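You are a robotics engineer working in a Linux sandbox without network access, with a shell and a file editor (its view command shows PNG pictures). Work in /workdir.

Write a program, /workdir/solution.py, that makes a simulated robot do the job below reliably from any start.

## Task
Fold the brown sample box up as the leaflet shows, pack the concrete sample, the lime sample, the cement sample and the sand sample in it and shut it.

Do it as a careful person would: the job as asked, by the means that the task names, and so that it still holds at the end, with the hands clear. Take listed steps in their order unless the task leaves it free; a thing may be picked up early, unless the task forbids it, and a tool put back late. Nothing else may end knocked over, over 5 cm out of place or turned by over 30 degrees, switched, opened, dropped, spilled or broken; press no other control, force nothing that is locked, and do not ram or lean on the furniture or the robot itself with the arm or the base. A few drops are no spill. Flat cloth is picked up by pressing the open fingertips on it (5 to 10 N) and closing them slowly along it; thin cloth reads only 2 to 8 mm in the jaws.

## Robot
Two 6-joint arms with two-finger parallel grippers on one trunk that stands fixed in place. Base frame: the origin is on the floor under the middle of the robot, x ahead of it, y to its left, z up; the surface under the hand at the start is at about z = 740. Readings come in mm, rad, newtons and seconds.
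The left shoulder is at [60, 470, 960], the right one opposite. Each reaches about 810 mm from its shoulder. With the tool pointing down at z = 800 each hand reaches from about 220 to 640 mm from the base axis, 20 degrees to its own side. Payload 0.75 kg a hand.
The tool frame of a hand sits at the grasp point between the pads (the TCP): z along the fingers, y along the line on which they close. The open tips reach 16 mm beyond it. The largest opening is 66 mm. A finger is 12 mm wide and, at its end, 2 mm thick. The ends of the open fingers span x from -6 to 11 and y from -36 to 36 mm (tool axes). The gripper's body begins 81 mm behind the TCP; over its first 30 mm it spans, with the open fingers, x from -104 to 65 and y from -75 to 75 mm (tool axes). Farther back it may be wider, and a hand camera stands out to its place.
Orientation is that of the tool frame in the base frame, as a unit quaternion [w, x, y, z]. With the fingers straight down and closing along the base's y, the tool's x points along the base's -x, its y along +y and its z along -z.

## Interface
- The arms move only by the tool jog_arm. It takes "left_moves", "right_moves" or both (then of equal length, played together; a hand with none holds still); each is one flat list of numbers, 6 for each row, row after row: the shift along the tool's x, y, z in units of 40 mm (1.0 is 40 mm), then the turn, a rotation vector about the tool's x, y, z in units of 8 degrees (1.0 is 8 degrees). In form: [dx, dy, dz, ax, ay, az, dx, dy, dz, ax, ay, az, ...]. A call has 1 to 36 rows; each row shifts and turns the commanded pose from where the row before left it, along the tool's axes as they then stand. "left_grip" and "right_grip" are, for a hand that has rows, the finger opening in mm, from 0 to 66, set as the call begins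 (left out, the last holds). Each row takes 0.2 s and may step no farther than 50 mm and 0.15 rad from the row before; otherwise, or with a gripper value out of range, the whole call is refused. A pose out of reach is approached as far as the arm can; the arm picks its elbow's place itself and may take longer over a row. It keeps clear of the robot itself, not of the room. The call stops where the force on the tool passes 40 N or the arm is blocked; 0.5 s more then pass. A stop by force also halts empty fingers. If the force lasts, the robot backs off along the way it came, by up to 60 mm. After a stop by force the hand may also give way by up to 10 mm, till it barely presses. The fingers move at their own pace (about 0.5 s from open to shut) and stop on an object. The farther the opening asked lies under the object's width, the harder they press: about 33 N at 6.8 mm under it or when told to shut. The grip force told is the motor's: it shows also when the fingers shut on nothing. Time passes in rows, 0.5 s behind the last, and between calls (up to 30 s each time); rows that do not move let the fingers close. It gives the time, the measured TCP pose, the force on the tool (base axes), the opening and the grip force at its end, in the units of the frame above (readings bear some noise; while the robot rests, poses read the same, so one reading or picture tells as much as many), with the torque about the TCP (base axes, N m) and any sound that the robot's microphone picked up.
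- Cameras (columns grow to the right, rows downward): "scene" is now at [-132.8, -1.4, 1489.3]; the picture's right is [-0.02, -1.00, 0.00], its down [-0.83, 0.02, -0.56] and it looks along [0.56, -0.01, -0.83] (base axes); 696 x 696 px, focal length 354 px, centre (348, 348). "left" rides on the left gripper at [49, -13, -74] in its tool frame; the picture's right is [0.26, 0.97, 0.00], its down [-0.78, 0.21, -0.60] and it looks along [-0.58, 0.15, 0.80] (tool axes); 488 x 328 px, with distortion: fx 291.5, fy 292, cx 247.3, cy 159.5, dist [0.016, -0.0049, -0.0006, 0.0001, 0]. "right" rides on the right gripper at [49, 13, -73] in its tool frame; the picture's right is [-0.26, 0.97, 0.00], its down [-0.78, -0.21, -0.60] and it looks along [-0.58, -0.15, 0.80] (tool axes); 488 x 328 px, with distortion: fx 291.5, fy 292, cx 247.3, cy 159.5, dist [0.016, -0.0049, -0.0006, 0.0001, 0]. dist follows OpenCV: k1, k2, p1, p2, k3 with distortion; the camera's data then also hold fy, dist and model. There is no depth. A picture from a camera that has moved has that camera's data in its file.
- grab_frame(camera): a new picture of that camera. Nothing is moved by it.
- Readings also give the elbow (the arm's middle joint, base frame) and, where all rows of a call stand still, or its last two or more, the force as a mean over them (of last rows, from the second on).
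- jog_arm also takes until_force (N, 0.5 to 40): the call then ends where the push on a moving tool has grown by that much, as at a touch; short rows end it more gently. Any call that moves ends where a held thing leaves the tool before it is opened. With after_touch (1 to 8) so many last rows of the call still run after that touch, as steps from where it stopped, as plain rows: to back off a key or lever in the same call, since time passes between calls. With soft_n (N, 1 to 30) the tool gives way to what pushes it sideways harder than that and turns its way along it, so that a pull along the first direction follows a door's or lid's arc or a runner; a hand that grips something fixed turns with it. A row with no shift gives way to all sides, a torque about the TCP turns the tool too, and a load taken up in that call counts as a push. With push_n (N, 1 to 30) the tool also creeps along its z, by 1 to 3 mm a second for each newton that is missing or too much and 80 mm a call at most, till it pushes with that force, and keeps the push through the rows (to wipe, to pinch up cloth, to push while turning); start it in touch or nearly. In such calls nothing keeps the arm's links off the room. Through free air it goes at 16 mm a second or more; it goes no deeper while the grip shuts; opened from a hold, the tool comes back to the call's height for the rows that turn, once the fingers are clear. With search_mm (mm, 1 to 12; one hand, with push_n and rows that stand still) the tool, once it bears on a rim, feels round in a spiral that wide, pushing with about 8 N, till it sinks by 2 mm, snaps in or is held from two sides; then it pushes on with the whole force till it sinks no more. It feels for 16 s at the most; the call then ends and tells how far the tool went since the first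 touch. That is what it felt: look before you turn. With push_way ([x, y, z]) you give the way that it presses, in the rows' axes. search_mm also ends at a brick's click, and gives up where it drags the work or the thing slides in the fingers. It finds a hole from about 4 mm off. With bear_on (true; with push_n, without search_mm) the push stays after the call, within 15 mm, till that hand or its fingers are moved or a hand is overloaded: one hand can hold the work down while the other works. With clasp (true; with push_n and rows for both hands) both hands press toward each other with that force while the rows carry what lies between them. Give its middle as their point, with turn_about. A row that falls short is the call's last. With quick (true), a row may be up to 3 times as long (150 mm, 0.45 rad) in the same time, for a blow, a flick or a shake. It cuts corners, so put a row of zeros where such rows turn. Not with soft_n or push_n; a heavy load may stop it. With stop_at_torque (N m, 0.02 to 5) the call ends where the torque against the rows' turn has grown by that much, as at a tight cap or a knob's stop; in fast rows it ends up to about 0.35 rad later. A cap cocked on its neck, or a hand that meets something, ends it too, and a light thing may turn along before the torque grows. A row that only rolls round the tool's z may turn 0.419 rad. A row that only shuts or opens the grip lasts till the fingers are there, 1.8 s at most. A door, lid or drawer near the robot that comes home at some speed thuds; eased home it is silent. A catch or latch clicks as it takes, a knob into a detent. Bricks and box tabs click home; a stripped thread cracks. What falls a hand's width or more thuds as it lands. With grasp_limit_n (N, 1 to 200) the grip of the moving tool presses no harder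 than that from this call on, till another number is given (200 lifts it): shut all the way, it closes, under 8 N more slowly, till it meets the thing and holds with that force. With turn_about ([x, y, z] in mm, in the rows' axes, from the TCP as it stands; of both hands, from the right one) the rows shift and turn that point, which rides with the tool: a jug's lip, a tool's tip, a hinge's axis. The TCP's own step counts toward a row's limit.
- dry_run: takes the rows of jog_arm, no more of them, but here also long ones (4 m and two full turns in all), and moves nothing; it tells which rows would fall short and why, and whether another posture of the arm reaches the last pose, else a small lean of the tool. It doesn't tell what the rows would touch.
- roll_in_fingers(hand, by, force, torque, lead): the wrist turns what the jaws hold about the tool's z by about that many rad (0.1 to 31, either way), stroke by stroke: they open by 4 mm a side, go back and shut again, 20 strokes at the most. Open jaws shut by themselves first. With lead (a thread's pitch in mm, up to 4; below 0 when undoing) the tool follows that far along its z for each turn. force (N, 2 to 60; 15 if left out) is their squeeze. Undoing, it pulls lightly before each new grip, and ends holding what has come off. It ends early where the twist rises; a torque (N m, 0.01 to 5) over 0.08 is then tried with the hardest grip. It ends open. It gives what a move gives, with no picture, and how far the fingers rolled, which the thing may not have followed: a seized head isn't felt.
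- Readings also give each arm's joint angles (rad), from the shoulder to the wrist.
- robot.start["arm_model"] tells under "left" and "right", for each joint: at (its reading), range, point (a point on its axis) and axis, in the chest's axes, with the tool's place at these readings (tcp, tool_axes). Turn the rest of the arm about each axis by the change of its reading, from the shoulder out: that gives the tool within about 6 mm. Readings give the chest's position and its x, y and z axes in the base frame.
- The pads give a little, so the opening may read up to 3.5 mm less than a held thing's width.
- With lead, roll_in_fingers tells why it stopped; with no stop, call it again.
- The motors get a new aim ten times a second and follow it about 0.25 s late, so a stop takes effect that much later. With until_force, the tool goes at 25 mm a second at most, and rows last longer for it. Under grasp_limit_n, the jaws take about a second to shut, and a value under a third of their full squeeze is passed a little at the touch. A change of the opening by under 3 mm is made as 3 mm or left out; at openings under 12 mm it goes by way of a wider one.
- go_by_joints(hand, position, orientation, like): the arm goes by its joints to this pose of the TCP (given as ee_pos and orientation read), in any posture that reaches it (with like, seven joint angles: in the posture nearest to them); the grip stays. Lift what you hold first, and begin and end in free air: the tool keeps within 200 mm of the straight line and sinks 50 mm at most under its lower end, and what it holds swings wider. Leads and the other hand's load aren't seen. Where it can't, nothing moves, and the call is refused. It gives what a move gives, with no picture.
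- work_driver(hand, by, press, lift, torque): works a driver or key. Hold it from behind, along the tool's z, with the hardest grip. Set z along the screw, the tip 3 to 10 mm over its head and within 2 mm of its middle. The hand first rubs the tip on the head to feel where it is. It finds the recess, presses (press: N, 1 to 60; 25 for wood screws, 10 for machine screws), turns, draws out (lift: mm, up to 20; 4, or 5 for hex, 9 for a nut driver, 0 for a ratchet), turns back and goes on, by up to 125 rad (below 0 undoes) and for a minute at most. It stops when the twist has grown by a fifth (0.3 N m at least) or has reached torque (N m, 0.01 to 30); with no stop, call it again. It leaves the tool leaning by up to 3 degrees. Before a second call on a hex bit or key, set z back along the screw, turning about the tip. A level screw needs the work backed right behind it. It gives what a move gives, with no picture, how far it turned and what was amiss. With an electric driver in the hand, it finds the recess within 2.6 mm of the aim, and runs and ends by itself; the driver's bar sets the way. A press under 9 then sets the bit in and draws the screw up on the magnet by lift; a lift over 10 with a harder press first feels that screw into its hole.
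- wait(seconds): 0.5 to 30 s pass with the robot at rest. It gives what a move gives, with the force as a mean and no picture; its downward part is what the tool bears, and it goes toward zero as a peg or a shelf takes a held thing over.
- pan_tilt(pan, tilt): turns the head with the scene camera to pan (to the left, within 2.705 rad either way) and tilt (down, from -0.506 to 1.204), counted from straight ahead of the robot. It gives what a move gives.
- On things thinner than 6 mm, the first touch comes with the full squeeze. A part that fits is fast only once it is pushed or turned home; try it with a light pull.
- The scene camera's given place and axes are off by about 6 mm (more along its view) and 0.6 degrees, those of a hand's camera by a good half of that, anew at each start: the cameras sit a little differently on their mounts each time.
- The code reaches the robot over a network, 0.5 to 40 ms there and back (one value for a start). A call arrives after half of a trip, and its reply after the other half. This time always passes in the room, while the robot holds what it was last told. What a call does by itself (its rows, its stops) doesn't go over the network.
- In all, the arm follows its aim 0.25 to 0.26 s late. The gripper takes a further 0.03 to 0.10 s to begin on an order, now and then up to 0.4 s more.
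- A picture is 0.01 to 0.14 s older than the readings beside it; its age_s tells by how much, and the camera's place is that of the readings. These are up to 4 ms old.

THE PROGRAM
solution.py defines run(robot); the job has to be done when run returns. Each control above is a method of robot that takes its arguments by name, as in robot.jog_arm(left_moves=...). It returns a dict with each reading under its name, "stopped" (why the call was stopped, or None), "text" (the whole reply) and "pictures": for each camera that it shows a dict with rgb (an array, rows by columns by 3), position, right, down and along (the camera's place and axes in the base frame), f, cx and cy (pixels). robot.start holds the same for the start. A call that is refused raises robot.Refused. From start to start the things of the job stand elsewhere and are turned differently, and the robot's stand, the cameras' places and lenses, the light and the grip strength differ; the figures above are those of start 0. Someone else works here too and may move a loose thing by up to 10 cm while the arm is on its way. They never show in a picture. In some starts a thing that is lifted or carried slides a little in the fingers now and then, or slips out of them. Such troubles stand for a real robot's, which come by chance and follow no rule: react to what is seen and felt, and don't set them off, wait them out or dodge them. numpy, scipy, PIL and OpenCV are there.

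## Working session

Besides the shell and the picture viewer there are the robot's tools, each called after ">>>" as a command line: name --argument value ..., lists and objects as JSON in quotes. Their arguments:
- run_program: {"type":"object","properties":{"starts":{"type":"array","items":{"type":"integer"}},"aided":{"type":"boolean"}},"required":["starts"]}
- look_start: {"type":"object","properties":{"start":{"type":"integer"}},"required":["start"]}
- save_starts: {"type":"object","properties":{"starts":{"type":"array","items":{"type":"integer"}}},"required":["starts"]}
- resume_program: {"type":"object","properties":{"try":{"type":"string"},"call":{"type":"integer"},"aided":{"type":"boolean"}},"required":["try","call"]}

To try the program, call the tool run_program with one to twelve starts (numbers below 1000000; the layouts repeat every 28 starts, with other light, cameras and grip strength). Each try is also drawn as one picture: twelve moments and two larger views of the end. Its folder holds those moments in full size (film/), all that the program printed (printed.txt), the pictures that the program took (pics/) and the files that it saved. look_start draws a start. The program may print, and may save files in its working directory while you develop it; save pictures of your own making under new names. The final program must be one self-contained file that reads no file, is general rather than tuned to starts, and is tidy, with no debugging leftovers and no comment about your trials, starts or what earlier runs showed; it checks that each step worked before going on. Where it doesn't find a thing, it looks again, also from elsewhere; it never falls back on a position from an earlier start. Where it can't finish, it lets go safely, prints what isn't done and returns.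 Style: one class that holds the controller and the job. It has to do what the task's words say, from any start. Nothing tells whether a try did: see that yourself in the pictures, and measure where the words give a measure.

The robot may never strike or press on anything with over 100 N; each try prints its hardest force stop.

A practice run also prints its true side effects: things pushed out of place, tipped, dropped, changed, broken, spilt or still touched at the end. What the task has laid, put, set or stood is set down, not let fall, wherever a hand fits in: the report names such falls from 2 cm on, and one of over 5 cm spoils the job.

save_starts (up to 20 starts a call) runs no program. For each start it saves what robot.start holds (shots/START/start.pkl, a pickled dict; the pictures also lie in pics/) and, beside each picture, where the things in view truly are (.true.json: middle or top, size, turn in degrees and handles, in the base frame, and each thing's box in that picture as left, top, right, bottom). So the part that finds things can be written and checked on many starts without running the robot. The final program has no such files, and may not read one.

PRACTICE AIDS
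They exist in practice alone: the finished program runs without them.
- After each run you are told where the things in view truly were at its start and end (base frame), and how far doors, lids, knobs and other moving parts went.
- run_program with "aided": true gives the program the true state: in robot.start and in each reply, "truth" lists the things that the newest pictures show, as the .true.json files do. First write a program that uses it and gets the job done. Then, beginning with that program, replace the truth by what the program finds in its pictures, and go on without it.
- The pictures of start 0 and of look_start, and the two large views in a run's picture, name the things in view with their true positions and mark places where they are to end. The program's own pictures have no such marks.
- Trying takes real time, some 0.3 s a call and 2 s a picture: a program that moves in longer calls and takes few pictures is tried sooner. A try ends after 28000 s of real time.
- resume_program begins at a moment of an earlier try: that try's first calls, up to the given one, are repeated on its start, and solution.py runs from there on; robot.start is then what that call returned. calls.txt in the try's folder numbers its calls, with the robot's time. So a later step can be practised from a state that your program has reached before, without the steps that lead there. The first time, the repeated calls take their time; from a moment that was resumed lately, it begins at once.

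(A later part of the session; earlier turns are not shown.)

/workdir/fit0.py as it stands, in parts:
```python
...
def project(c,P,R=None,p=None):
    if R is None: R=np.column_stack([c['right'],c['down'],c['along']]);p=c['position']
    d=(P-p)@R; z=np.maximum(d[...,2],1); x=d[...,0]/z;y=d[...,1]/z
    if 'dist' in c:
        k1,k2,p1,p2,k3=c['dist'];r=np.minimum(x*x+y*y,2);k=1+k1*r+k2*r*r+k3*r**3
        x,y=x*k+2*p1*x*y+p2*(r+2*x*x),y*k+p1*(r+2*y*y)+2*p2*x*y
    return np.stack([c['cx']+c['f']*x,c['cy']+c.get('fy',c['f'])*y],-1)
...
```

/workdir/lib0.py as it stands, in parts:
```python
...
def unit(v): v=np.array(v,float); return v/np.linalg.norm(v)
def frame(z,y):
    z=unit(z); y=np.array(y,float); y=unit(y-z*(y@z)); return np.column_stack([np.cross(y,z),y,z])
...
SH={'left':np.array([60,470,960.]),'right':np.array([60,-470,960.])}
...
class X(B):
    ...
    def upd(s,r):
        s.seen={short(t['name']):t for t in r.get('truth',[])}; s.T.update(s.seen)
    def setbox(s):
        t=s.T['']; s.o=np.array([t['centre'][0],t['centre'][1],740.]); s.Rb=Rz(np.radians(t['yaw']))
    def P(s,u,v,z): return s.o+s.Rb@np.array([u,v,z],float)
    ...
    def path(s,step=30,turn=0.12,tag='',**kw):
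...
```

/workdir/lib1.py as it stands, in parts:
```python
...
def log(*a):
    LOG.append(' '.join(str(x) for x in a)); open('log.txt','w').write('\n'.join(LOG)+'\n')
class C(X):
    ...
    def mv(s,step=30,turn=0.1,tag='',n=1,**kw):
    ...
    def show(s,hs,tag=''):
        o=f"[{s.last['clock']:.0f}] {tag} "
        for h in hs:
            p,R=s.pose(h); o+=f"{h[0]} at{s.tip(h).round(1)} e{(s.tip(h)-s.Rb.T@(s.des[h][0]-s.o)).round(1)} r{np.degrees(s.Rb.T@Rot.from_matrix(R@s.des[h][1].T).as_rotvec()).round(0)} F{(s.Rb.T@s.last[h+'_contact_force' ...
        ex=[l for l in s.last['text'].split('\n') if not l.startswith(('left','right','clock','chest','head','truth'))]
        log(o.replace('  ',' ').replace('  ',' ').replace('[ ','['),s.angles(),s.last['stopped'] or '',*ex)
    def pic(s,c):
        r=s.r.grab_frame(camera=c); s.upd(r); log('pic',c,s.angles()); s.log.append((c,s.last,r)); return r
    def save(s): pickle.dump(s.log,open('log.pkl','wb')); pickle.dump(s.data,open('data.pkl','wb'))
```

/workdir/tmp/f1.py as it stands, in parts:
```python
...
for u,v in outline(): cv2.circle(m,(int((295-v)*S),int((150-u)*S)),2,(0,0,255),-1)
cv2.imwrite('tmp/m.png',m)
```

```bash
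cd /workdir; cat tmp/list.py | head -30; python3 tmp/list.py; python3 -c "
from PIL import Image
print(Image.open('tmp/all0.png').size)"
```

```text
import json,pickle,numpy as np
from PIL import Image
for s in range(28):
    t=json.load(open(f'shots/{s}/pics/000_scene.true.json'))['things']
    d=pickle.load(open(f'shots/{s}/start.pkl','rb'))
    print(s, d['left_ee_pos'], d['right_ee_pos'], d['chest position'], d['pictures']['scene']['position'], d['pictures']['scene']['f'])
    for x in t:
        if 'size' in x: print('    ',x['name'],x.get('centre',x.get('top')),x['size'],x['yaw'])
ims=[Image.open(f'shots/{s}/pics/000_scene.png').crop((130,120,580,430)) for s in range(28)]
for k in range(2):
    W=Image.new('RGB',(450*4,310*4))
    for i,im in enumerate(ims[k*14:k*14+14]): W.paste(im,(450*(i%4),310*(i//4)))
    W.save(f'tmp/all{k}.png')
0 [349.0, 46.8, 1006.2] [341.0, -241.8, 1018.4] [-0.2, 0.0, 960.0] [-1.3280e+02 -1.4000e+00  1.4893e+03] 354.1
     brown sample box [389.0, -81.0, 741.0] [183.0, 143.0, 3.0] -6.0
     concrete sample [363.0, -315.0, 754.0] [70.0, 40.0, 28.0] 24.0
     brown sample box inside [390.0, -79.0, 743.0] [156.0, 106.0] -6.0
     lime sample [431.0, 248.0, 756.0] [47.0, 47.0, 32.0] 72.0
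     cement sample [579.0, -413.0, 756.0] [47.0, 47.0, 32.0] -174.0
     sand sample [308.0, 218.0, 756.0] [47.0, 47.0, 32.0] -118.0
1 [331.4, 121.0, 1020.2] [266.3, -111.4, 1071.1] [0.1, 0.1, 960.0] [-126.2   -6.8 1498. ] 336.5
     brown sample box [339.0, 13.0, 741.0] [183.0, 143.0, 3.0] -172.0
     concrete sample [426.0, -399.0, 754.0] [70.0, 40.0, 28.0] -64.0
     brown sample box inside [339.0, 11.0, 743.0] [156.0, 106.0] -172.0
     lime sample [482.0, 200.0, 756.0] [47.0, 47.0, 32.0] 79.0
     cement sample [499.0, -310.0, 756.0] [47.0, 47.0, 32.0] 121.0
     sand sample [489.0, 318.0, 756.0] [47.0, 47.0, 32.0] -123.0
2 [273.8, 91.8, 1073.7] [323.4, -140.7, 1022.0] [-0.2, 0.0, 960.1] [-130.3   -7.9 1492.7] 262.5
     brown sample box [463.0, -75.0, 741.0] [183.0, 143.0, 3.0] 40.0
     concrete sample [290.0, -285.0, 754.0] [70.0, 40.0, 28.0] 81.0
     brown sample box inside [462.0, -73.0, 743.0] [156.0, 106.0] 40.0
     lime sample [488.0, 213.0, 756.0] [47.0, 47.0, 32.0] -27.0
     cement sample [479.0, -320.0, 756.0] [47.0, 47.0, 32.0] 76.0
     sand sample [658.0, 345.0, 756.0] [47.0, 47.0, 32.0] 80.0
3 [406.9, 401.0, 1067.5] [350.5, -40.2, 1017.6] [-0.1, 0.2, 960.1] [-120.7    3.1 1506.5] 299.3
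     brown sample box [410.0, 126.0, 741.0] [183.0, 143.0, 3.0] -149.0
     concrete sample [289.0, -191.0, 754.0] [70.0, 40.0, 28.0] 178.0
     brown sample box inside [411.0, 124.0, 743.0] [156.0, 106.0] -149.0
     lime sample [366.0, 386.0, 756.0] [47.0, 47.0, 32.0] 123.0
     cement sample [435.0, -221.0, 756.0] [47.0, 47.0, 32.0] 62.0
     sand sample [559.0, 485.0, 756.0] [47.0, 47.0, 32.0] -28.0
4 [383.3, 162.5, 981.2] [376.8, -178.8, 1005.9] [0.1, -0.1, 960.1] [-125.3  -14.6 1500.8] 293.5
     brown sample box [364.0, 51.0, 741.0] [183.0, 143.0, 3.0] -173.0
     concrete sample [325.0, -304.0, 754.0] [70.0, 40.0, 28.0] 103.0
     brown sample box inside [365.0, 49.0, 743.0] [156.0, 106.0] -173.0
     lime sample [300.0, 296.0, 756.0] [47.0, 47.0, 32.0] -30.0
     cement sample [280.0, -420.0, 756.0] [47.0, 47.0, 32.0] 143.0
     sand sample [547.0, 325.0, 756.0] [47.0, 47.0, 32.0] -169.0
5 [358.2, 273.1, 1001.1] [350.9, -25.0, 990.9] [0.1, 0.1, 960.1] [-128.4    3.4 1494.9] 329.2
     brown sample box [423.0, 128.0, 741.0] [183.0, 143.0, 3.0] -33.0
     concrete sample [335.0, -249.0, 754.0] [70.0, 40.0, 28.0] 118.0
     brown sample box inside [424.0, 129.0, 743.0] [156.0, 106.0] -33.0
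     lime sample [375.0, 376.0, 756.0] [47.0, 47.0, 32.0] 17.0
     cement sample [535.0, -200.0, 756.0] [47.0, 47.0, 32.0] 91.0
     sand sample [521.0, 431.0, 756.0] [47.0, 47.0, 32.0] 110.0
6 [341.9, 84.7, 980.1] [464.0, -382.0, 998.5] [-0.0, 0.1, 960.1] [-140.2  -12.9 1483.1] 296.5
     brown sample box [363.0, -75.0, 741.0] [183.0, 143.0, 3.0] 172.0
     concrete sample [312.0, -466.0, 754.0] [70.0, 40.0, 28.0] 45.0
     brown sample box inside [362.0, -76.0, 743.0] [156.0, 106.0] 172.0
     lime sample [289.0, 154.0, 756.0] [47.0, 47.0, 32.0] 85.0
     cement sample [613.0, -212.0, 756.0] [47.0, 47.0, 32.0] 24.0
     sand sample [378.0, 198.0, 756.0] [47.0, 47.0, 32.0] 100.0
7 [426.6, 253.7, 1017.1] [336.3, -105.1, 1018.0] [0.0, 0.1, 960.0] [-128.2   10.7 1496. ] 312.8
     brown sample box [355.0, 76.0, 741.0] [183.0, 143.0, 3.0] 167.0
     concrete sample [539.0, -294.0, 754.0] [70.0, 40.0, 28.0] -37.0
     brown sample box inside [354.0, 74.0, 743.0] [156.0, 106.0] 167.0
     lime sample [311.0, 394.0, 756.0] [47.0, 47.0, 32.0] 93.0
     cement sample [340.0, -278.0, 756.0] [47.0, 47.0, 32.0] 48.0
     sand sample [409.0, 290.0, 756.0] [47.0, 47.0, 32.0] -110.0
8 [327.2, 133.0, 991.4] [368.3, -195.3, 973.2] [0.1, -0.0, 959.9] [-137.7  -11.1 1485. ] 261.8
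     brown sample box [391.0, -14.0, 741.0] [183.0, 143.0, 3.0] -153.0
     concrete sample [355.0, -334.0, 754.0] [70.0, 40.0, 28.0] -129.0
     brown sample box inside [392.0, -16.0, 743.0] [156.0, 106.0] -153.0
     lime sample [519.0, 252.0, 756.0] [47.0, 47.0, 32.0] -145.0
     cement sample [306.0, -427.0, 756.0] [47.0, 47.0, 32.0] -164.0
     sand sample [370.0, 287.0, 756.0] [47.0, 47.0, 32.0] 167.0
9 [431.6, 359.0, 1007.1] [350.8, -33.7, 975.7] [-0.1, 0.1, 960.0] [-131.9   15.  1492.2] 353.6
     brown sample box [432.0, 173.0, 741.0] [183.0, 143.0, 3.0] -8.0
     concrete sample [396.0, -290.0, 754.0] [70.0, 40.0, 28.0] 147.0
     brown sample box inside [432.0, 175.0, 743.0] [156.0, 106.0] -8.0
     lime sample [327.0, 555.0, 756.0] [47.0, 47.0, 32.0] -99.0
     cement sample [358.0, -118.0, 756.0] [47.0, 47.0, 32.0] 172.0
     sand sample [332.0, 440.0, 756.0] [47.0, 47.0, 32.0] -50.0
10 [443.5, 349.3, 1045.5] [346.9, -62.5, 1013.2] [-0.0, -0.1, 960.0] [-126.8    6.7 1497.3] 262.2
     brown sample box [484.0, 172.0, 741.0] [183.0, 143.0, 3.0] -180.0
     concrete sample [530.0, -211.0, 754.0] [70.0, 40.0, 28.0] 83.0
     brown sample box inside [484.0, 170.0, 743.0] [156.0, 106.0] -180.0
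     lime sample [413.0, 432.0, 756.0] [47.0, 47.0, 32.0] 112.0
     cement sample [611.0, -129.0, 756.0] [47.0, 47.0, 32.0] 55.0
     sand sample [585.0, 422.0, 756.0] [47.0, 47.0, 32.0] -130.0
11 [311.6, 166.9, 1059.7] [343.9, -74.2, 978.4] [0.0, -0.0, 959.9] [-122.     5.1 1504.3] 271.5
     brown sample box [394.0, 95.0, 741.0] [183.0, 143.0, 3.0] 167.0
     concrete sample [322.0, -376.0, 754.0] [70.0, 40.0, 28.0] -167.0
     brown sample box inside [394.0, 94.0, 743.0] [156.0, 106.0] 167.0
     lime sample [371.0, 324.0, 756.0] [47.0, 47.0, 32.0] -96.0
     cement sample [420.0, -233.0, 756.0] [47.0, 47.0, 32.0] -8.0
     sand sample [346.0, 477.0, 756.0] [47.0, 47.0, 32.0] 179.0
12 [343.7, 76.0, 989.7] [364.3, -337.3, 1007.3] [0.3, 0.1, 960.1] [-120.9  -12.9 1507.6] 344.4
     brown sample box [408.0, -104.0, 741.0] [183.0, 143.0, 3.0] 178.0
     concrete sample [473.0, -511.0, 754.0] [70.0, 40.0, 28.0] 153.0
     brown sample box inside [408.0, -106.0, 743.0] [156.0, 106.0] 178.0
     lime sample [469.0, 197.0, 756.0] [47.0, 47.0, 32.0] 67.0
     cement sample [297.0, -450.0, 756.0] [47.0, 47.0, 32.0] -178.0
     sand sample [478.0, 324.0, 756.0] [47.0, 47.0, 32.0] 80.0
13 [356.2, 218.5, 1062.7] [336.0, -107.4, 1027.8] [-0.2, -0.0, 959.9] [-121.2    7.4 1505.9] 322.6
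     brown sample box [459.0, 122.0, 741.0] [183.0, 143.0, 3.0] -180.0
     concrete sample [624.0, -381.0, 754.0] [70.0, 40.0, 28.0] 55.0
     brown sample box inside [459.0, 120.0, 743.0] [156.0, 106.0] -180.0
     lime sample [532.0, 450.0, 756.0] [47.0, 47.0, 32.0] 155.0
     cement sample [445.0, -344.0, 756.0] [47.0, 47.0, 32.0] -9.0
     sand sample [581.0, 326.0, 756.0] [47.0, 47.0, 32.0] 11.0
14 [275.0, 86.9, 1070.6] [408.5, -307.8, 1020.2] [0.0, -0.0, 959.9] [-131.8  -10.8 1491.4] 351.8
     brown sample box [445.0, -70.0, 741.0] [183.0, 143.0, 3.0] 14.0
     concrete sample [350.0, -514.0, 754.0] [70.0, 40.0, 28.0] -168.0
     brown sample box inside [445.0, -68.0, 743.0] [156.0, 106.0] 14.0
     lime sample [336.0, 358.0, 756.0] [47.0, 47.0, 32.0] 8.0
     cement sample [480.0, -326.0, 756.0] [47.0, 47.0, 32.0] -1.0
     sand sample [596.0, 219.0, 756.0] [47.0, 47.0, 32.0] 125.0
15 [408.6, 257.3, 995.0] [285.9, -39.7, 1059.7] [0.1, 0.0, 960.0] [-138.2   13.8 1485.1] 310.7
     brown sample box [460.0, 58.0, 741.0] [183.0, 143.0, 3.0] 16.0
     concrete sample [336.0, -124.0, 754.0] [70.0, 40.0, 28.0] -60.0
     brown sample box inside [459.0, 59.0, 743.0] [156.0, 106.0] 16.0
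     lime sample [346.0, 393.0, 756.0] [47.0, 47.0, 32.0] -82.0
     cement sample [402.0, -260.0, 756.0] [47.0, 47.0, 32.0] 153.0
     sand sample [559.0, 471.0, 756.0] [47.0, 47.0, 32.0] 25.0
16 [380.7, 170.5, 990.3] [333.9, -112.6, 1052.2] [-0.1, -0.0, 960.1] [-125.    -6.5 1499.8] 298.8
     brown sample box [465.0, 46.0, 741.0] [183.0, 143.0, 3.0] 173.0
     concrete sample [361.0, -391.0, 754.0] [70.0, 40.0, 28.0] -109.0
     brown sample box inside [465.0, 45.0, 743.0] [156.0, 106.0] 173.0
     lime sample [606.0, 216.0, 756.0] [47.0, 47.0, 32.0] 33.0
     cement sample [325.0, -253.0, 756.0] [47.0, 47.0, 32.0] 53.0
     sand sample [528.0, 295.0, 756.0] [47.0, 47.0, 32.0] 99.0
17 [375.6, 182.5, 989.3] [381.4, -167.4, 980.1] [-0.0, -0.0, 959.9] [-1.3340e+02 -1.3000e+00  1.4886e+03] 288.1
     brown sample box [391.0, 48.0, 741.0] [183.0, 143.0, 3.0] 176.0
     concrete sample [378.0, -331.0, 754.0] [70.0, 40.0, 28.0] 176.0
     brown sample box inside [391.0, 46.0, 743.0] [156.0, 106.0] 176.0
     lime sample [557.0, 234.0, 756.0] [47.0, 47.0, 32.0] 34.0
     cement sample [508.0, -288.0, 756.0] [47.0, 47.0, 32.0] -67.0
     sand sample [570.0, 377.0, 756.0] [47.0, 47.0, 32.0] -175.0
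18 [277.3, 81.7, 1054.6] [447.9, -326.7, 1014.5] [0.0, -0.3, 960.1] [-128.6   -2.5 1494.6] 350.0
     brown sample box [486.0, -92.0, 741.0] [183.0, 143.0, 3.0] 140.0
     concrete sample [667.0, -407.0, 754.0] [70.0, 40.0, 28.0] 75.0
     brown sample box inside [485.0, -94.0, 743.0] [156.0, 106.0] 140.0
     lime sample [485.0, 342.0, 756.0] [47.0, 47.0, 32.0] -167.0
     cement sample [529.0, -417.0, 756.0] [47.0, 47.0, 32.0] 71.0
     sand sample [616.0, 256.0, 756.0] [47.0, 47.0, 32.0] 174.0
19 [330.2, 125.4, 990.3] [380.4, -170.2, 978.8] [-0.0, -0.1, 960.1] [-130.9    2.6 1491.6] 304.0
     brown sample box [427.0, 18.0, 741.0] [183.0, 143.0, 3.0] 177.0
     concrete sample [324.0, -356.0, 754.0] [70.0, 40.0, 28.0] -125.0
     brown sample box inside [427.0, 17.0, 743.0] [156.0, 106.0] 177.0
     lime sample [548.0, 278.0, 756.0] [47.0, 47.0, 32.0] 97.0
     cement sample [603.0, -294.0, 756.0] [47.0, 47.0, 32.0] -17.0
     sand sample [348.0, 378.0, 756.0] [47.0, 47.0, 32.0] -71.0
20 [374.6, 381.9, 982.3] [288.0, 1.1, 993.1] [0.1, 0.1, 960.2] [-138.1    9.3 1484.4] 271.9
     brown sample box [385.0, 217.0, 741.0] [183.0, 143.0, 3.0] 180.0
     concrete sample [514.0, -182.0, 754.0] [70.0, 40.0, 28.0] 33.0
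     brown sample box inside [385.0, 215.0, 743.0] [156.0, 106.0] 180.0
     lime sample [347.0, 489.0, 756.0] [47.0, 47.0, 32.0] 49.0
     cement sample [312.0, -201.0, 756.0] [47.0, 47.0, 32.0] 2.0
     sand sample [603.0, 438.0, 756.0] [47.0, 47.0, 32.0] -104.0
21 [374.9, 183.2, 987.7] [333.6, -112.5, 977.1] [-0.0, 0.0, 959.9] [-135.     3.8 1487.1] 261.9
     brown sample box [486.0, -38.0, 741.0] [183.0, 143.0, 3.0] 5.0
     concrete sample [332.0, -233.0, 754.0] [70.0, 40.0, 28.0] 55.0
     brown sample box inside [486.0, -36.0, 743.0] [156.0, 106.0] 5.0
     lime sample [437.0, 333.0, 756.0] [47.0, 47.0, 32.0] 59.0
     cement sample [469.0, -311.0, 756.0] [47.0, 47.0, 32.0] -119.0
     sand sample [445.0, 489.0, 756.0] [47.0, 47.0, 32.0] 105.0
22 [322.3, 145.1, 1039.6] [402.4, -105.0, 964.1] [0.0, 0.1, 960.0] [-146.7    6.4 1476.6] 287.9
     brown sample box [446.0, 11.0, 741.0] [183.0, 143.0, 3.0] -177.0
     concrete sample [485.0, -363.0, 754.0] [70.0, 40.0, 28.0] 53.0
     brown sample box inside [446.0, 9.0, 743.0] [156.0, 106.0] -177.0
     lime sample [342.0, 417.0, 756.0] [47.0, 47.0, 32.0] 142.0
     cement sample [282.0, -216.0, 756.0] [47.0, 47.0, 32.0] 132.0
     sand sample [457.0, 371.0, 756.0] [47.0, 47.0, 32.0] 5.0
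23 [394.6, 294.5, 996.2] [350.4, -42.0, 1019.2] [-0.1, -0.0, 960.1] [-134.2    5.9 1488.1] 289.3
     brown sample box [472.0, 155.0, 741.0] [183.0, 143.0, 3.0] -178.0
     concrete sample [392.0, -210.0, 754.0] [70.0, 40.0, 28.0] 92.0
     brown sample box inside [472.0, 153.0, 743.0] [156.0, 106.0] -178.0
     lime sample [337.0, 407.0, 756.0] [47.0, 47.0, 32.0] -136.0
     cement sample [638.0, -105.0, 756.0] [47.0, 47.0, 32.0] -81.0
     sand sample [481.0, 453.0, 756.0] [47.0, 47.0, 32.0] -165.0
24 [332.4, 117.1, 1022.8] [386.7, -232.7, 1028.0] [0.0, -0.1, 959.9] [-131.   -11.7 1492.6] 275.4
     brown sample box [417.0, -46.0, 741.0] [183.0, 143.0, 3.0] -171.0
     concrete sample [316.0, -401.0, 754.0] [70.0, 40.0, 28.0] 14.0
     brown sample box inside [417.0, -48.0, 743.0] [156.0, 106.0] -171.0
     lime sample [371.0, 283.0, 756.0] [47.0, 47.0, 32.0] 10.0
     cement sample [496.0, -396.0, 756.0] [47.0, 47.0, 32.0] 68.0
     sand sample [476.0, 249.0, 756.0] [47.0, 47.0, 32.0] -105.0
25 [345.5, 65.2, 984.6] [313.2, -163.6, 1037.1] [-0.0, -0.1, 960.1] [-132.9  -11.7 1490.3] 327.2
     brown sample box [490.0, 5.0, 741.0] [183.0, 143.0, 3.0] -169.0
     concrete sample [486.0, -451.0, 754.0] [70.0, 40.0, 28.0] 35.0
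     brown sample box inside [490.0, 4.0, 743.0] [156.0, 106.0] -169.0
     lime sample [392.0, 237.0, 756.0] [47.0, 47.0, 32.0] -159.0
     cement sample [633.0, -410.0, 756.0] [47.0, 47.0, 32.0] -121.0
     sand sample [627.0, 244.0, 756.0] [47.0, 47.0, 32.0] -162.0
26 [386.3, 236.5, 997.0] [336.3, -103.7, 995.7] [-0.0, -0.0, 959.7] [-140.3    4.7 1481.9] 277.7
     brown sample box [436.0, -29.0, 741.0] [183.0, 143.0, 3.0] 34.0
     concrete sample [516.0, -322.0, 754.0] [70.0, 40.0, 28.0] 123.0
     brown sample box inside [435.0, -28.0, 743.0] [156.0, 106.0] 34.0
     lime sample [426.0, 484.0, 756.0] [47.0, 47.0, 32.0] -89.0
     cement sample [317.0, -249.0, 756.0] [47.0, 47.0, 32.0] 111.0
     sand sample [515.0, 359.0, 756.0] [47.0, 47.0, 32.0] 87.0
27 [337.8, 101.4, 1040.0] [348.0, -229.9, 992.7] [0.2, -0.1, 960.0] [-135.5   -8.4 1487. ] 338.0
     brown sample box [454.0, -43.0, 741.0] [183.0, 143.0, 3.0] 164.0
     concrete sample [330.0, -378.0, 754.0] [70.0, 40.0, 28.0] -119.0
     brown sample box inside [453.0, -44.0, 743.0] [156.0, 106.0] 164.0
     lime sample [494.0, 184.0, 756.0] [47.0, 47.0, 32.0] -157.0
     cement sample [511.0, -378.0, 756.0] [47.0, 47.0, 32.0] -72.0
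     sand sample [662.0, 270.0, 756.0] [47.0, 47.0, 32.0] -120.0
(1800, 1240)
```

```bash
cd /workdir; cat > tmp/top.py <<'E'
import sys; sys.path.insert(0,'.')
from fit0 import *
ims=[]
for s in range(28):
    d=pickle.load(open(f'shots/{s}/start.pkl','rb')); c=d['pictures']['scene']
    X,Y=np.meshgrid(np.arange(800,150,-4.),np.arange(750,-750,-4.),indexing='ij')
    uv=project(c,np.stack([X,Y,X*0+740],-1)).astype(np.float32)
    im=cv2.remap(c['rgb'],uv[...,0],uv[...,1],cv2.INTER_LINEAR).copy()
    for x in (300,400,500,600): cv2.line(im,(0,(800-x)//4),(12,(800-x)//4),(255,0,0),1); cv2.line(im,(182,(800-x)//4),(192,(800-x)//4),(255,0,0),1)
    cv2.putText(im,str(s),(15,14),0,.5,(255,0,0)); ims.append(im)
cv2.imwrite('tmp/m.png',np.vstack([np.hstack(ims[i*4:i*4+4]) for i in range(7)])[...,::-1])
E
python3 tmp/top.py
```

```text
(no output)
```

View /workdir/tmp/m.png

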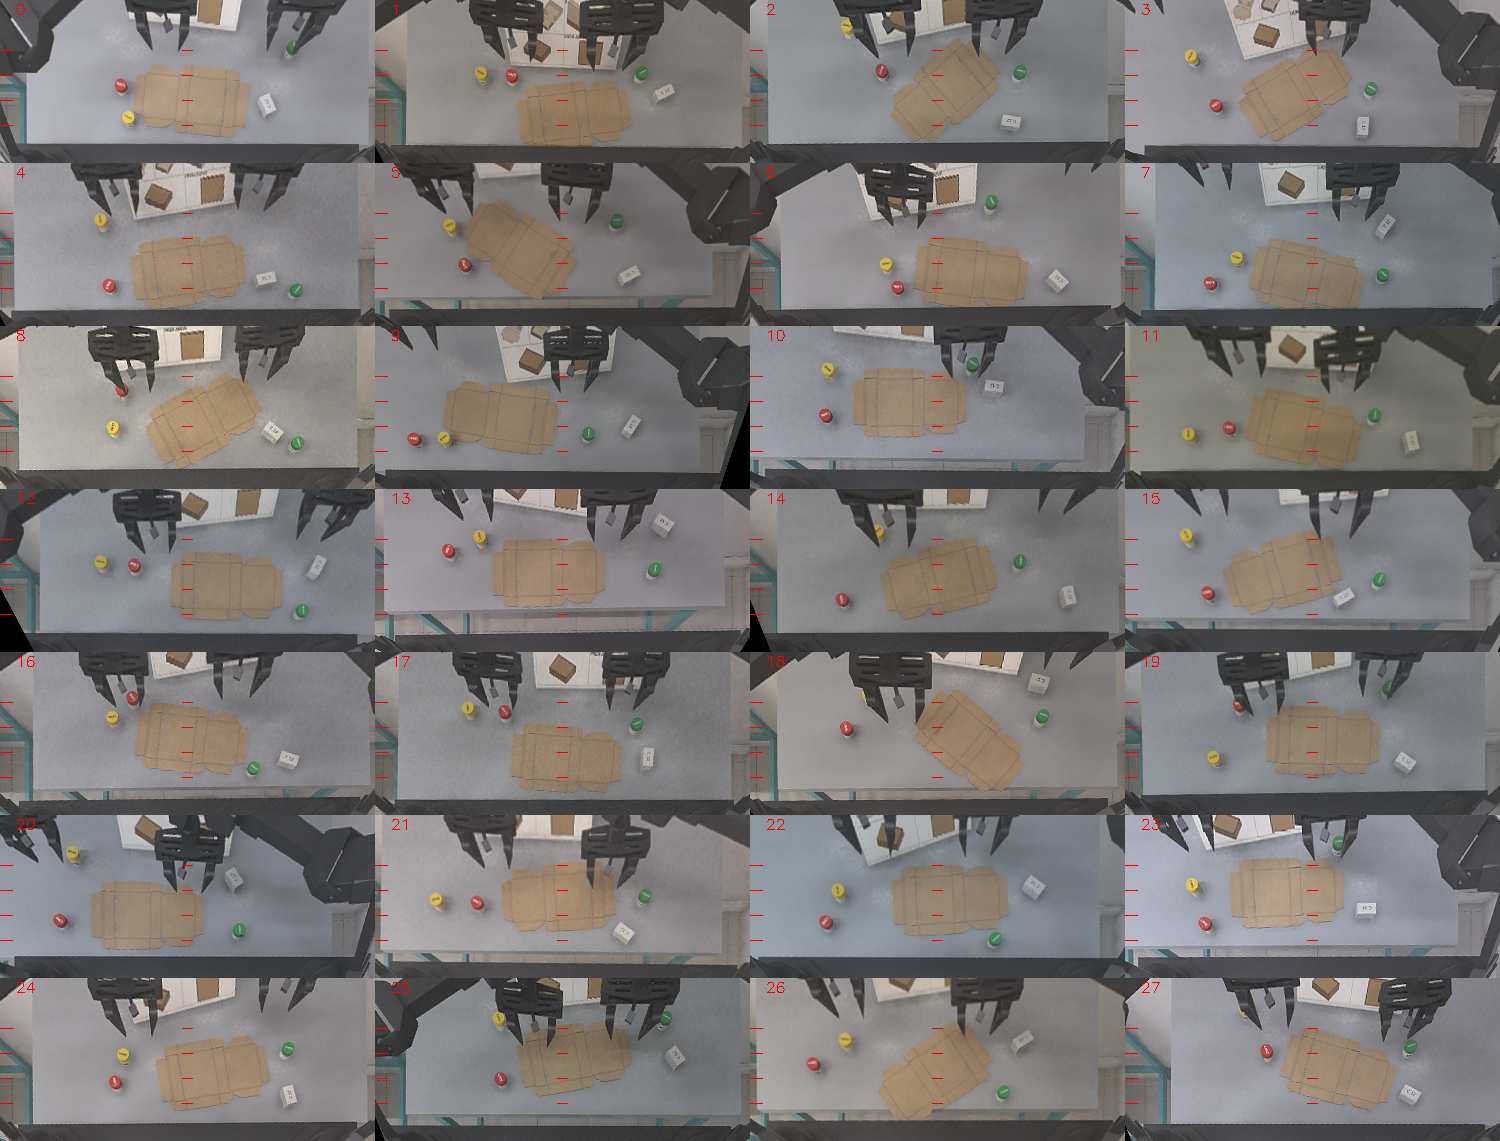

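```bash
cd /workdir; cat > lib2.py <<'E'
UP=np.array([0,0,1.]);U=np.array([1.,0,0]);V=np.array([0,1.,0])
def rot(ax,deg): return Rot.from_rotvec(unit(ax)*np.radians(deg)).as_matrix()
def lean(t,b,n=None,a=0):
    R=rot(np.cross(UP,t),b)@frame(-UP,np.cross(-UP,t))
    return rot(np.cross(UP,n),a)@R if a else R
def cs(a): return np.cos(np.radians(a)),np.sin(np.radians(a))
class D(C):
    def __init__(s,robot):
        s.calls=0; s.stage=0; s.states={}; s.holder=None
        class Cnt:
            def __getattr__(_,k):
                f=getattr(robot,k)
                if not callable(f): return f
                def g(**kw): s.calls+=1; return f(**kw)
                return g
        super().__init__(robot); s.r=Cnt(); s.upd(robot.start)
        s.F,s.L=('right','left') if s.Rb[1,1]>0 else ('left','right')
    def mark(s):
        s.states[s.calls]=pickle.dumps({k:getattr(s,k) for k in('cmd','des','play','q','trim','dp','calls','stage','o','Rb','T','holder')})
        pickle.dump(s.states,open('states.pkl','wb')); log(f'=== stage {s.stage} begins after call {s.calls}')
    def go(s,stages):
        try:
            for i,f in enumerate(stages):
                if i<s.stage: continue
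                s.stage=i; s.mark(); f()
            s.stage=len(stages); s.mark()
        finally: s.save()
    def W(s,tip,R,off=(2.5,0,16),F=(0,0,0)): return s.P(*tip),s.Rb@R,np.array(off,float),s.Rb@np.array(F,float)
    def sh(s,h): return s.Rb.T@(SH[h]-s.o)
    def reach(s,h,w): return np.linalg.norm(w[0]-w[1]@(w[2]+[0,0,199.8])-SH[h])
    def wait(s,t):
        while t>0: s.last=s.r.wait(seconds=min(t,30)); s.upd(s.last); t-=30; s.show([h for h in SH],'wait')
    def rise(s,h,z=110):
        p,R,off,F=s.des[h]; return (np.array([p[0],p[1],max(p[2],740+z)]),R,off,np.zeros(3))
    def park(s,h):
        g=1 if h=='left' else -1
        return (np.array([330,g*330,960.]),frame(-UP,V),np.zeros(3),np.zeros(3))
    def hold(s,h,u,v,b=35,f=18,t=None):
        if s.holder: s.release()
        tip=np.array([u,v,3.])
        if t is None: t=V*np.sign(s.sh(h)[1])
        while s.reach(h,s.W(tip,lean(t,b)))>580 and b<48: b+=2
        R=lean(t,b); H=lambda z,f=0:s.W(tip+UP*z,R,(8,0,16),-UP*f); s.holder=(h,tip,R,f)
        s.mv(**{h:[s.rise(h),H(100),H(25)],h+'_grip':0},step=40,tag=f'hold b{b}'); s.mv(**{h:[H(1),H(0,f)]},step=8,tag='press')
    def release(s):
        h,tip,R,f=s.holder; s.holder=None
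        s.mv(**{h:[s.W(tip+UP*1,R,(8,0,16)),s.W(tip+UP*100,R,(8,0,16))]},tag='release')
    def holdF(s,F):
        h,tip,R,f=s.holder; return {h:s.W(tip,R,(8,0,16),-UP*f+F)}
    def fold(s,h,c,n,w,top,dwell,k,a=12,fend=0,r=None,bmin=0,push=5):
        c=np.array([*c,0.]); t=np.cross(UP,n); t=t*np.sign(t@(s.sh(h)-c)); b=bmin; r=r or w-13
        def T(d,z,fn=0,fz=0):
            R=lean(t,b,n,a); return s.W(c+n*d+UP*z,R,(2.5+5.5*min(1,b/10),33*np.sign(R[:,1]@n),16),n*fn+UP*fz)
        while max(s.reach(h,T(w+10,0)),s.reach(h,T(-r,10)))>585 and b<46: b+=2
        s.mv(**{h:[s.rise(h),T(w+9,110),T(w+9,15)],h+'_grip':66},step=40,tag=f'fold b{b}')
        s.mv(**{h:[T(w+8,-1),T(w+8,-1,0,-4)]},step=8,tag='table')
        s.mv(**{h:T(w,-1,-push,-4)},**s.holdF(n*push/2),step=2,tag='edge')
        L=[T(w,-1,-push,0)]
        for g in (5,10,15,20,25,30,35):
            co,si=cs(g); L.append(T(w*co,w*si-1,-push*co-2*si,-push*si+2*co))
        s.mv(**{h:L},step=2,tag='lift')
        def A(g,f):
            co,si=cs(g); return T(r*co+2*si,r*si-2*co+1.5,-si*f,co*f)
        M=lambda g:k*np.radians(.45*g+7)/r*1000
        s.mv(**{h:[A(65,M(65))]},**s.holdF(0*n),step=4,tag='under')
        s.mv(**{h:[A(g,M(g)) for g in np.arange(80,top-5,15)]+[A(top,M(top)+fend)]},step=6,tag='over')
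        s.wait(dwell)
        s.mv(**{h:[A(g,0) for g in np.arange(top-15,74,-15)]+[T(w*.6+8,r),T(w*.6+8,100)]},step=12,tag='free')
    def ear(s,h,su,sv,dwell,width=15,z=20,bmin=20):
        n=U*su; e=V*sv; c=np.array([91.5*su,68.2*sv,0]); t=e; b=bmin
        def T(d,l,z,w):
            R=lean(t,b); return s.W(c+n*d+e*l+UP*z,R,(2.5,-w/2*np.sign(R[:,1]@n),16))
        while s.reach(h,T(25,35,z,0))>585 or s.reach(h,T(-15,-35,z,50))>585: b+=2
        s.mv(**{h:[s.rise(h),T(28,32,100,0),T(28,32,z,0)],h+'_grip':0},step=30,tag=f'ear b{b}')
        L=[]
        for g in (0,20,40,60,80,100):
            co,si=cs(g); L.append(T(-34*si+8*co,34*co+8*si,z,0))
        s.mv(**{h:L},step=8,tag='ear90')
        s.mv(**{h:T(-38,6,z,56),h+'_grip':56},step=8,tag='open')
        s.mv(**{h:T(-30,-24,z,56)},step=8,tag='in')
        s.mv(**{h:T(-width+4,-26,z,width),h+'_grip':width},step=8,tag='pinch')
        s.wait(dwell)
        s.mv(**{h:T(-24,-26,z,44),h+'_grip':44},step=8,tag='open')
        s.mv(**{h:T(-24,-26,100,44)},step=20,tag='up')
E
cat > mk.py <<'E'
import sys,pickle
src=''.join(open(f).read() for f in('lib0.py','lib1.py','lib2.py'))
if len(sys.argv)>2:
    S=pickle.load(open(f'runs/{sys.argv[1]}/states.pkl','rb')); src+=f'STATE={S[int(sys.argv[2])]!r}\n'
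open('solution.py','w').write(src+open('job.py').read())
E
cat > lg.sh <<'E'
#!/bin/bash
cd /workdir; cat ${D:-$(ls -d runs/* | tail -1)}/log.txt | sed 's/\.0\b//g; s/w66\.[0-9]//g; s/ t0 / /; s/\. / /g; s/\.\]/]/g; s/-0\([] ]\)/0\1/g; s/, 741//; s/  */ /g' | tail -n ${1:-100}
E
chmod +x lg.sh
cat > job.py <<'E'
def run(robot):
    b=D(robot); F,L=b.F,b.L
    def s0():
        b.mv(left=b.park('left'),right=b.park('right'),step=45); b.pic('scene')
        b.hold(L,45,0); b.setbox()
        b.fold(F,(-91.5,0),-U,44,142,120,.085,fend=1)
    def s1():
        b.mv(**{F:b.park(F)},step=45); b.setbox()
        b.hold(L,-45,0); b.setbox()
        b.fold(F,(91.5,0),U,44,142,30,.085,fend=1)
    def s2():
        b.hold(L,0,40); b.setbox()
        b.ear(F,-1,-1,2)
    def s3():
        b.setbox(); b.ear(F,1,-1,10)
    b.go([s0,s1,s2,s3])
E
python3 mk.py
```

```text
(no output)
```

>>> run_program --starts '[0]' --aided true

```text
start 0: the program ran to its end; ended at 253 s after 46 calls; force stops 0; side effects: parcel is still touched; picture: runs/013_start0/film.png
truly, at the start (base frame, mm): brown sample box middle [389.0, -81.0, 741.0], turned -6.0 degrees; concrete sample middle [363.0, -315.0, 754.0], turned 24.0 degrees; brown sample box inside top [390.0, -79.0, 743.0], turned -6.0 degrees; lime sample middle [431.0, 248.0, 756.0], turned 72.0 degrees; cement sample middle [579.0, -413.0, 756.0], turned -174.0 degrees; sand sample middle [308.0, 218.0, 756.0], turned -118.0 degrees; brown sample box back wall middle [399.0, 12.0, 741.0], turned to -0.0 degrees (shut 90.0, open 0.0); brown sample box lid middle [407.0, 100.0, 741.0], turned to 0.0 degrees (shut 90.0, open 0.0); brown sample box left back ear middle [286.0, 23.0, 741.0], turned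 to 0.0 degrees (shut 90.0, open 0.0); brown sample box left lid wing middle [305.0, 113.0, 741.0], turned to 0.0 degrees (shut 90.0, open 0.0); brown sample box inner wall middle [375.0, -223.0, 741.0], turned to 0.0 degrees (shut 90.0, open 0.0); brown sample box wall top middle [378.0, -198.0, 741.0], turned to -0.0 degrees (shut 90.0, open 0.0); brown sample box front wall middle [380.0, -174.0, 741.0], turned to -0.0 degrees (shut 90.0, open 0.0); brown sample box left front ear middle [268.0, -164.0, 741.0], turned to -0.0 degrees (shut 90.0, open 0.0); brown sample box left side middle [277.0, -70.0, 741.0], turned to 0.0 degrees (shut 90.0, open 0.0); brown sample box lid flap middle [416.0, 183.0, 741.0], turned to 0.0 degrees (shut 90.0, open 0.0)
truly, at the end (base frame, mm): brown sample box middle [393.0, -76.0, 741.0], turned -6.0 degrees; concrete sample middle [363.0, -315.0, 754.0], turned 24.0 degrees; brown sample box inside top [393.0, -74.0, 743.0], turned -6.0 degrees; lime sample middle [431.0, 248.0, 756.0], turned 72.0 degrees; cement sample middle [579.0, -413.0, 756.0], turned -174.0 degrees; sand sample middle [308.0, 218.0, 756.0], turned -118.0 degrees; brown sample box back wall middle [402.0, 17.0, 741.0], turned to 0.2 degrees (shut 90.0, open 0.0); brown sample box right side middle [505.0, -87.0, 747.0], turned to 15.0 degrees (shut 90.0, open 0.0); brown sample box right front ear middle [495.0, -182.0, 747.0], turned to 0.1 degrees (shut 90.0, open 0.0); brown sample box right back ear middle [514.0, 5.0, 747.0], turned to 0.1 degrees (shut 90.0, open 0.0); brown sample box left side middle [281.0, -64.0, 745.0], turned to 10.2 degrees (shut 90.0, open 0.0); brown sample box left back ear middle [290.0, 28.0, 745.0], turned to 0.0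 degrees (shut 90.0, open 0.0); brown sample box lid middle [411.0, 105.0, 742.0], turned to -0.1 degrees (shut 90.0, open 0.0); brown sample box front wall middle [384.0, -168.0, 742.0], turned to 0.1 degrees (shut 90.0, open 0.0); brown sample box wall top middle [381.0, -193.0, 742.0], turned to -0.0 degrees (shut 90.0, open 0.0); brown sample box inner wall middle [379.0, -217.0, 742.0], turned to -0.0 degrees (shut 90.0, open 0.0)
truly, parts that move: brown sample box back wall turns from 90 (shut) to 0 (open) degrees: -0 at the start, -0 to 0.2 on the way, 0.2 at the end; brown sample box lid turns from 90 (shut) to 0 (open) degrees: 0 at the start, -0.1 to 0 on the way, -0.1 at the end; brown sample box left back ear turns from 90 (shut) to 0 (open) degrees: 0 at the start, 0 to 0.1 on the way, 0 at the end; brown sample box left lid wing turns from 90 (shut) to 0 (open) degrees: 0 at the start, 0 to 0 on the way, 0 at the end; brown sample box inner wall turns from 90 (shut) to 0 (open) degrees: 0 at the start, 0 to 0 on the way, -0 at the end; brown sample box wall top turns from 90 (shut) to 0 (open) degrees: -0 at the start, -0 to -0 on the way, -0 at the end; brown sample box front wall turns from 90 (shut) to 0 (open) degrees: -0 at the start, -0 to 0.1 on the way, 0.1 at the end; brown sample box left front ear turns from 90 (shut) to 0 (open) degrees: -0 at the start, -0 to 0.1 on the way, 0.1 at the end
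UNREACH left [415.21 -57.36 704.79] [-0.86  1.22  0.78 -0.49  0.9   1.16]
UNREACH left [410.59 -59.7  704.38] [-0.87  1.22  0.78 -0.5   0.9   1.16]
UNREACH left [413.95 -58.01 704.56] [-0.86  1.22  0.78 -0.49  0.9   1.16]
UNREACH left [417.29 -56.3  704.73] [-0.86  1.22  0.78 -0.49  0.89  1.16]
UNREACH left [420.63 -54.56 704.92] [-0.85  1.22  0.78 -0.49  0.89  1.16]
UNREACH left [423.96 -52.81 705.1 ] [-0.85  1.22  0.78 -0.48  0.89  1.16]
UNREACH left [427.29 -51.04 705.29] [-0.84  1.22  0.77 -0.48  0.89  1.16]
```

```bash
cd /workdir; ./lg.sh
```

```text
=== stage 0 begins after call 0
[2] l at[-101.5 402.2 220.6] e[0.1 -0.4 0.6] r[-1 0 0] F[6 -2 0] r at[-32.9 -253.3 220.8] e[-0.3 0.5 0.8] r[1 0 0] F[5 3 0] box[389, -81] -6 
pic scene box[389, -81] -6 
[7] hold b37 l at[43.6 1.5 24.8] e[-1.4 1.5 -3.2] r[0 0 0] F[-3 5 2] w0 box[389, -81] -6 
[10] press l at[45.2 -1.5 4 ] e[0.2 -1.5 1 ] r[3 -5 -4] F[3 -7 24] w0 box[390, -81] -6 
[14] fold b0 r at[-142 -1 14.2] e[2.5 -1 -0.8] r[0 0 0] F[1 1 2] box[390, -81] -6 
[16] table r at[-142.1 -2.1 -1.6] e[1.4 -2.1 -0.6] r[-1 0 1] F[-2 -1 14] w65.8 box[390, -81] -6 
[17] edge l at[42.8 0.5 3.9] e[-2.2 0.5 0.9] r[4 -4 -4] F[9 -8 24] w0 r at[-136.8 -1.3 -0.9] e[-1.3 -1.3 0.1] r[-1 -2 3] F[-14 -8 13] box[389, -79] -6 
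[21] lift r at[-130.6 -0.5 19.5] e[-3 -0.5 -4.7] r[-2 -2 4] F[-14 -2 -4] box[390, -78] -6 ls=28 
[22] under l at[44.7 3.3 3.9] e[-0.3 3.3 0.9] r[4 -4 -4] F[-3 1 26] w0 r at[-92.1 -4.6 28.7] e[14.4 -4.6 0 ] r[-1 -1 0] F[-2 -6 1] box[391, -76] -6 ls=10 
[25] over r at[-66.7 -0.4 18.6] e[1.6 -0.4 -3.5] r[-1 -1 2] F[-10 -7 4] box[391, -76] -6 ls=10 
[56] wait l at[45.5 3.6 4.1] e[0.5 3.6 1.1] r[4 -4 -3] F[-2 0 29] w0 r at[-49.5 -7.7 16.3] e[18.8 -7.7 -5.8] r[-1 -2 0] F[0 0 1] box[392, -76] -6 ls=10 
[86] wait l at[45.7 3.6 4.1] e[0.7 3.6 1.1] r[4 -4 -3] F[-3 -1 28] w0 r at[-49.1 -7.6 15.9] e[19.2 -7.6 -6.2] r[-1 -2 0] F[-1 -1 -1] box[392, -76] -6 ls=10 
[116] wait l at[45.9 3.7 4.1] e[0.9 3.7 1.1] r[4 -4 -3] F[-1 -1 28] w0 r at[-49 -7.8 15.8] e[19.3 -7.8 -6.3] r[-1 -2 0] F[-1 0 0] box[392, -76] -6 ls=10 
[147] wait l at[46 3.8 4.1] e[1 3.8 1.1] r[4 -4 -3] F[-1 1 28] w0 r at[-49 -8 15.9] e[19.3 -8 -6.3] r[-1 -1 0] F[0 -1 0] box[392, -76] -6 ls=10 
[150] free r at[-123.7 -0.6 96.5] e[2.2 -0.6 -3.5] r[0 0 0] F[2 1 -4] box[392, -76] -6 ls=10 
=== stage 1 begins after call 15
[154] r at[-34.8 -253.4 219.3] e[-1.2 0.5 -0.7] r[0 0 0] F[5 4 0] box[392, -76] -6 ls=10 
[156] release l at[44.6 1.5 94.4] e[-0.4 1.5 -8.6] r[0 1 0] F[1 -1 -5] w0 box[392, -76, 742] -6 ls=10 
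[158] hold b35 l at[-46.3 -1.1 27.9] e[-1.3 -1.1 -0.1] r[0 0 0] F[1 -1 2] w0 box[392, -76, 742] -6 ls=10 
[161] press l at[-45.6 -1.2 3.8] e[-0.6 -1.2 0.8] r[1 -3 -3] F[0 -3 26] w0 box[393, -77] -6 ls=10 
[165] fold b16 r at[145.7 -0.7 12 ] e[1.2 -0.7 -3 ] r[0 0 0] F[2 1 2] box[393, -77] -6 ls=10 
[166] table r at[144.9 -0.4 -3.1] e[1.4 -0.4 -2.1] r[0 0 0] F[-2 -3 12] w65.2 box[393, -76] -6 ls=10 
[168] edge l at[-47 0.1 3.9] e[-2 0.1 0.9] r[2 -3 -4] F[-6 -3 23] w0 r at[132.7 0.7 -3 ] e[-2.8 0.7 -2 ] r[1 1 0] F[14 4 1] box[393, -76] -6 ls=10 
[172] lift r at[126.8 0.9 18.6] e[-0.8 0.9 -5.7] r[1 2 -1] F[18 8 -2] box[393, -76] -6 rs=31 ls=10 
[173] under l at[-47.1 0.1 3.8] e[-2.1 0.1 0.8] r[2 -3 -4] F[-3 0 22] w0 r at[93 9.6 20.6] e[-13.4 9.6 -8.1] r[0 2 0] F[10 9 -3] box[392, -76] -6 rs=15 ls=10 
[176] over r at[50.2 5 8.9] e[-18.1 5 -13.3] r[-1 2 1] F[7 7 -4] box[392, -76] -6 ls=10 rs=15 
[206] wait l at[-47.2 0.7 3.7] e[-2.2 0.7 0.7] r[2 -3 -4] F[-2 -2 25] w0 r at[49.8 6.2 13.6] e[-18.5 6.2 -8.6] r[-1 2 1] F[2 3 -1] box[392, -75] -6 ls=10 rs=15 
[210] free r at[125.8 -0.5 90.6] e[-0.1 -0.5 -9.4] r[-1 1 0] F[2 1 -4] box[392, -75] -6 ls=10 rs=15 
=== stage 2 begins after call 27
[212] release l at[-45.7 1.6 96.6] e[-0.7 1.6 -6.4] r[1 0 0] F[-1 0 -5] w0 box[393, -76] -6 rs=15 ls=10 
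[214] hold b35 l at[0.7 42.2 28.2] e[0.7 2.2 0.2] r[0 0 0] F[1 -1 3] w0 box[393, -76] -6 rs=15 ls=10 
[216] press l at[1.2 42 3.4] e[1.2 2 0.4] r[2 -3 -3] F[3 -5 26] w0 box[393, -76] -6 rs=15 ls=10 
[219] ear b20 r at[-117.6 -99.6 19.4] e[1.9 0.6 -0.6] r[0 0 0] F[0 1 3] w0 box[393, -76] -6 ls=10 rs=15 
[222] ear90 r at[-56.2 -69.4 20 ] e[0.4 0.8 0 ] r[0 0 0] F[-4 -4 2] w0 box[393, -76] -6 ls=10 rs=15 
[224] open r at[-52.7 -73.6 18.9] e[0.8 0.6 -1.1] r[0 0 -1] F[4 2 -5] w56 box[393, -76] -6 ls=10 rs=15 
[225] in r at[-60.4 -43.7 19.7] e[1.1 0.5 -0.3] r[0 0 0] F[-3 -4 1] w56 box[393, -76] -6 ls=10 rs=15 
[226] pinch r at[-79.9 -41 19.4] e[0.6 1.2 -0.6] r[0 0 0] F[-4 -4 1] w14.5 box[393, -76] -6 ls=10 rs=15 
[229] wait l at[1.1 41.2 3.4] e[1 2.2 0.4] r[2 -4 -4] F[1 -4 25] w0 r at[-79.5 -40.7 19.3] e[1 1.5 -0.7] r[0 0 0] F[-2 -2 1] w14.5 box[393, -76] -6 ls=10 rs=15 
[229] open r at[-65.3 -42.1 18.3] e[2.2 0.1 -1.7] r[0 0 0] F[1 3 0] w43.5 box[393, -76] -6 ls=10 rs=15 
[231] up r at[-67.4 -41.4 97.7] e[0.1 0.8 -2.3] r[0 0 0] F[0 -1 -4] w43.5 box[393, -76] -6 rs=15 ls=10 
=== stage 3 begins after call 38
[234] ear b20 r at[120.1 -99.6 17.9] e[0.6 0.6 -2.1] r[0 0 0] F[1 0 2] w0 box[393, -76] -6 rs=15 ls=10 
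[237] ear90 r at[56.8 -69.4 19.3] e[0.2 0.8 -0.7] r[0 0 0] F[-5 -4 2] w0 box[393, -76] -6 rs=15 ls=10 
[238] open r at[52.4 -72 18.5] e[-1.1 2.2 -1.5] r[0 0 0] F[-5 -3 2] w56 box[393, -76] -6 rs=15 ls=10 
[239] in r at[61.7 -43.1 18.1] e[0.2 1.1 -1.9] r[0 0 0] F[-6 -5 2] w56 box[393, -76] -6 rs=15 ls=10 
[240] pinch r at[80.7 -41.3 18 ] e[0.2 0.9 -2 ] r[0 0 0] F[-4 -4 2] w15.1 box[393, -76] -6 rs=15 ls=10 
[251] wait l at[1.1 41.5 3.4] e[0.9 2.5 0.4] r[2 -4 -4] F[0 -2 25] w0 r at[81.8 -39.9 18.6] e[1.3 2.3 -1.4] r[0 0 0] F[-3 -2 1] w15.1 box[393, -76] -6 rs=15 ls=10 
[252] open r at[67.6 -40.1 18.4] e[0.1 2.1 -1.6] r[0 0 0] F[-2 -2 2] w44.1 box[393, -76] -6 rs=15 ls=10 
[253] up r at[65.7 -41 94.3] e[-1.8 1.2 -5.7] r[0 1 0] F[0 1 -3] w44.1 box[393, -76] -6 rs=15 ls=10 
=== stage 4 begins after call 46
```

```bash
cd /workdir; python3 - <<'E'
s=open('lib2.py').read()
s=s.replace("""        s.mv(**{h:[A(65,M(65))]},**s.holdF(0*n),step=4,tag='under')
        s.mv(**{h:[A(g,M(g)) for g in np.arange(80,top-5,15)]+[A(top,M(top)+fend)]},step=6,tag='over')
""","""        s.mv(**{h:[T(w+5,w*.45),T(w+5,0),T(w-3,0,-1)]},**s.holdF(0*n),step=6,tag='under')
        s.mv(**{h:[A(g,M(g)*.7) for g in (15,30,45,60)]},step=5,tag='mid')
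        s.mv(**{h:[A(g,M(g)*.7) for g in np.arange(75,top-5,15)]+[A(top,M(top)*.8+fend)]},step=6,tag='over')
        assert s.T[name]['now']>top-25
""").replace("def fold(s,h,c","def fold(s,h,name,c").replace("for g in (5,10,15,20,25,30,35):","for g in (5,10,15,20,25,30,35,40):").replace(">580 and b<48",">565 and b<48")
open('lib2.py','w').write(s)
s=open('job.py').read()
s=s.replace("b.fold(F,(-91","b.fold(F,'left side',(-91").replace("b.fold(F,(91","b.fold(F,'right side',(91").replace("142,120","142,90")
open('job.py','w').write(s)
E
python3 mk.py
```

```text
(no output)
```

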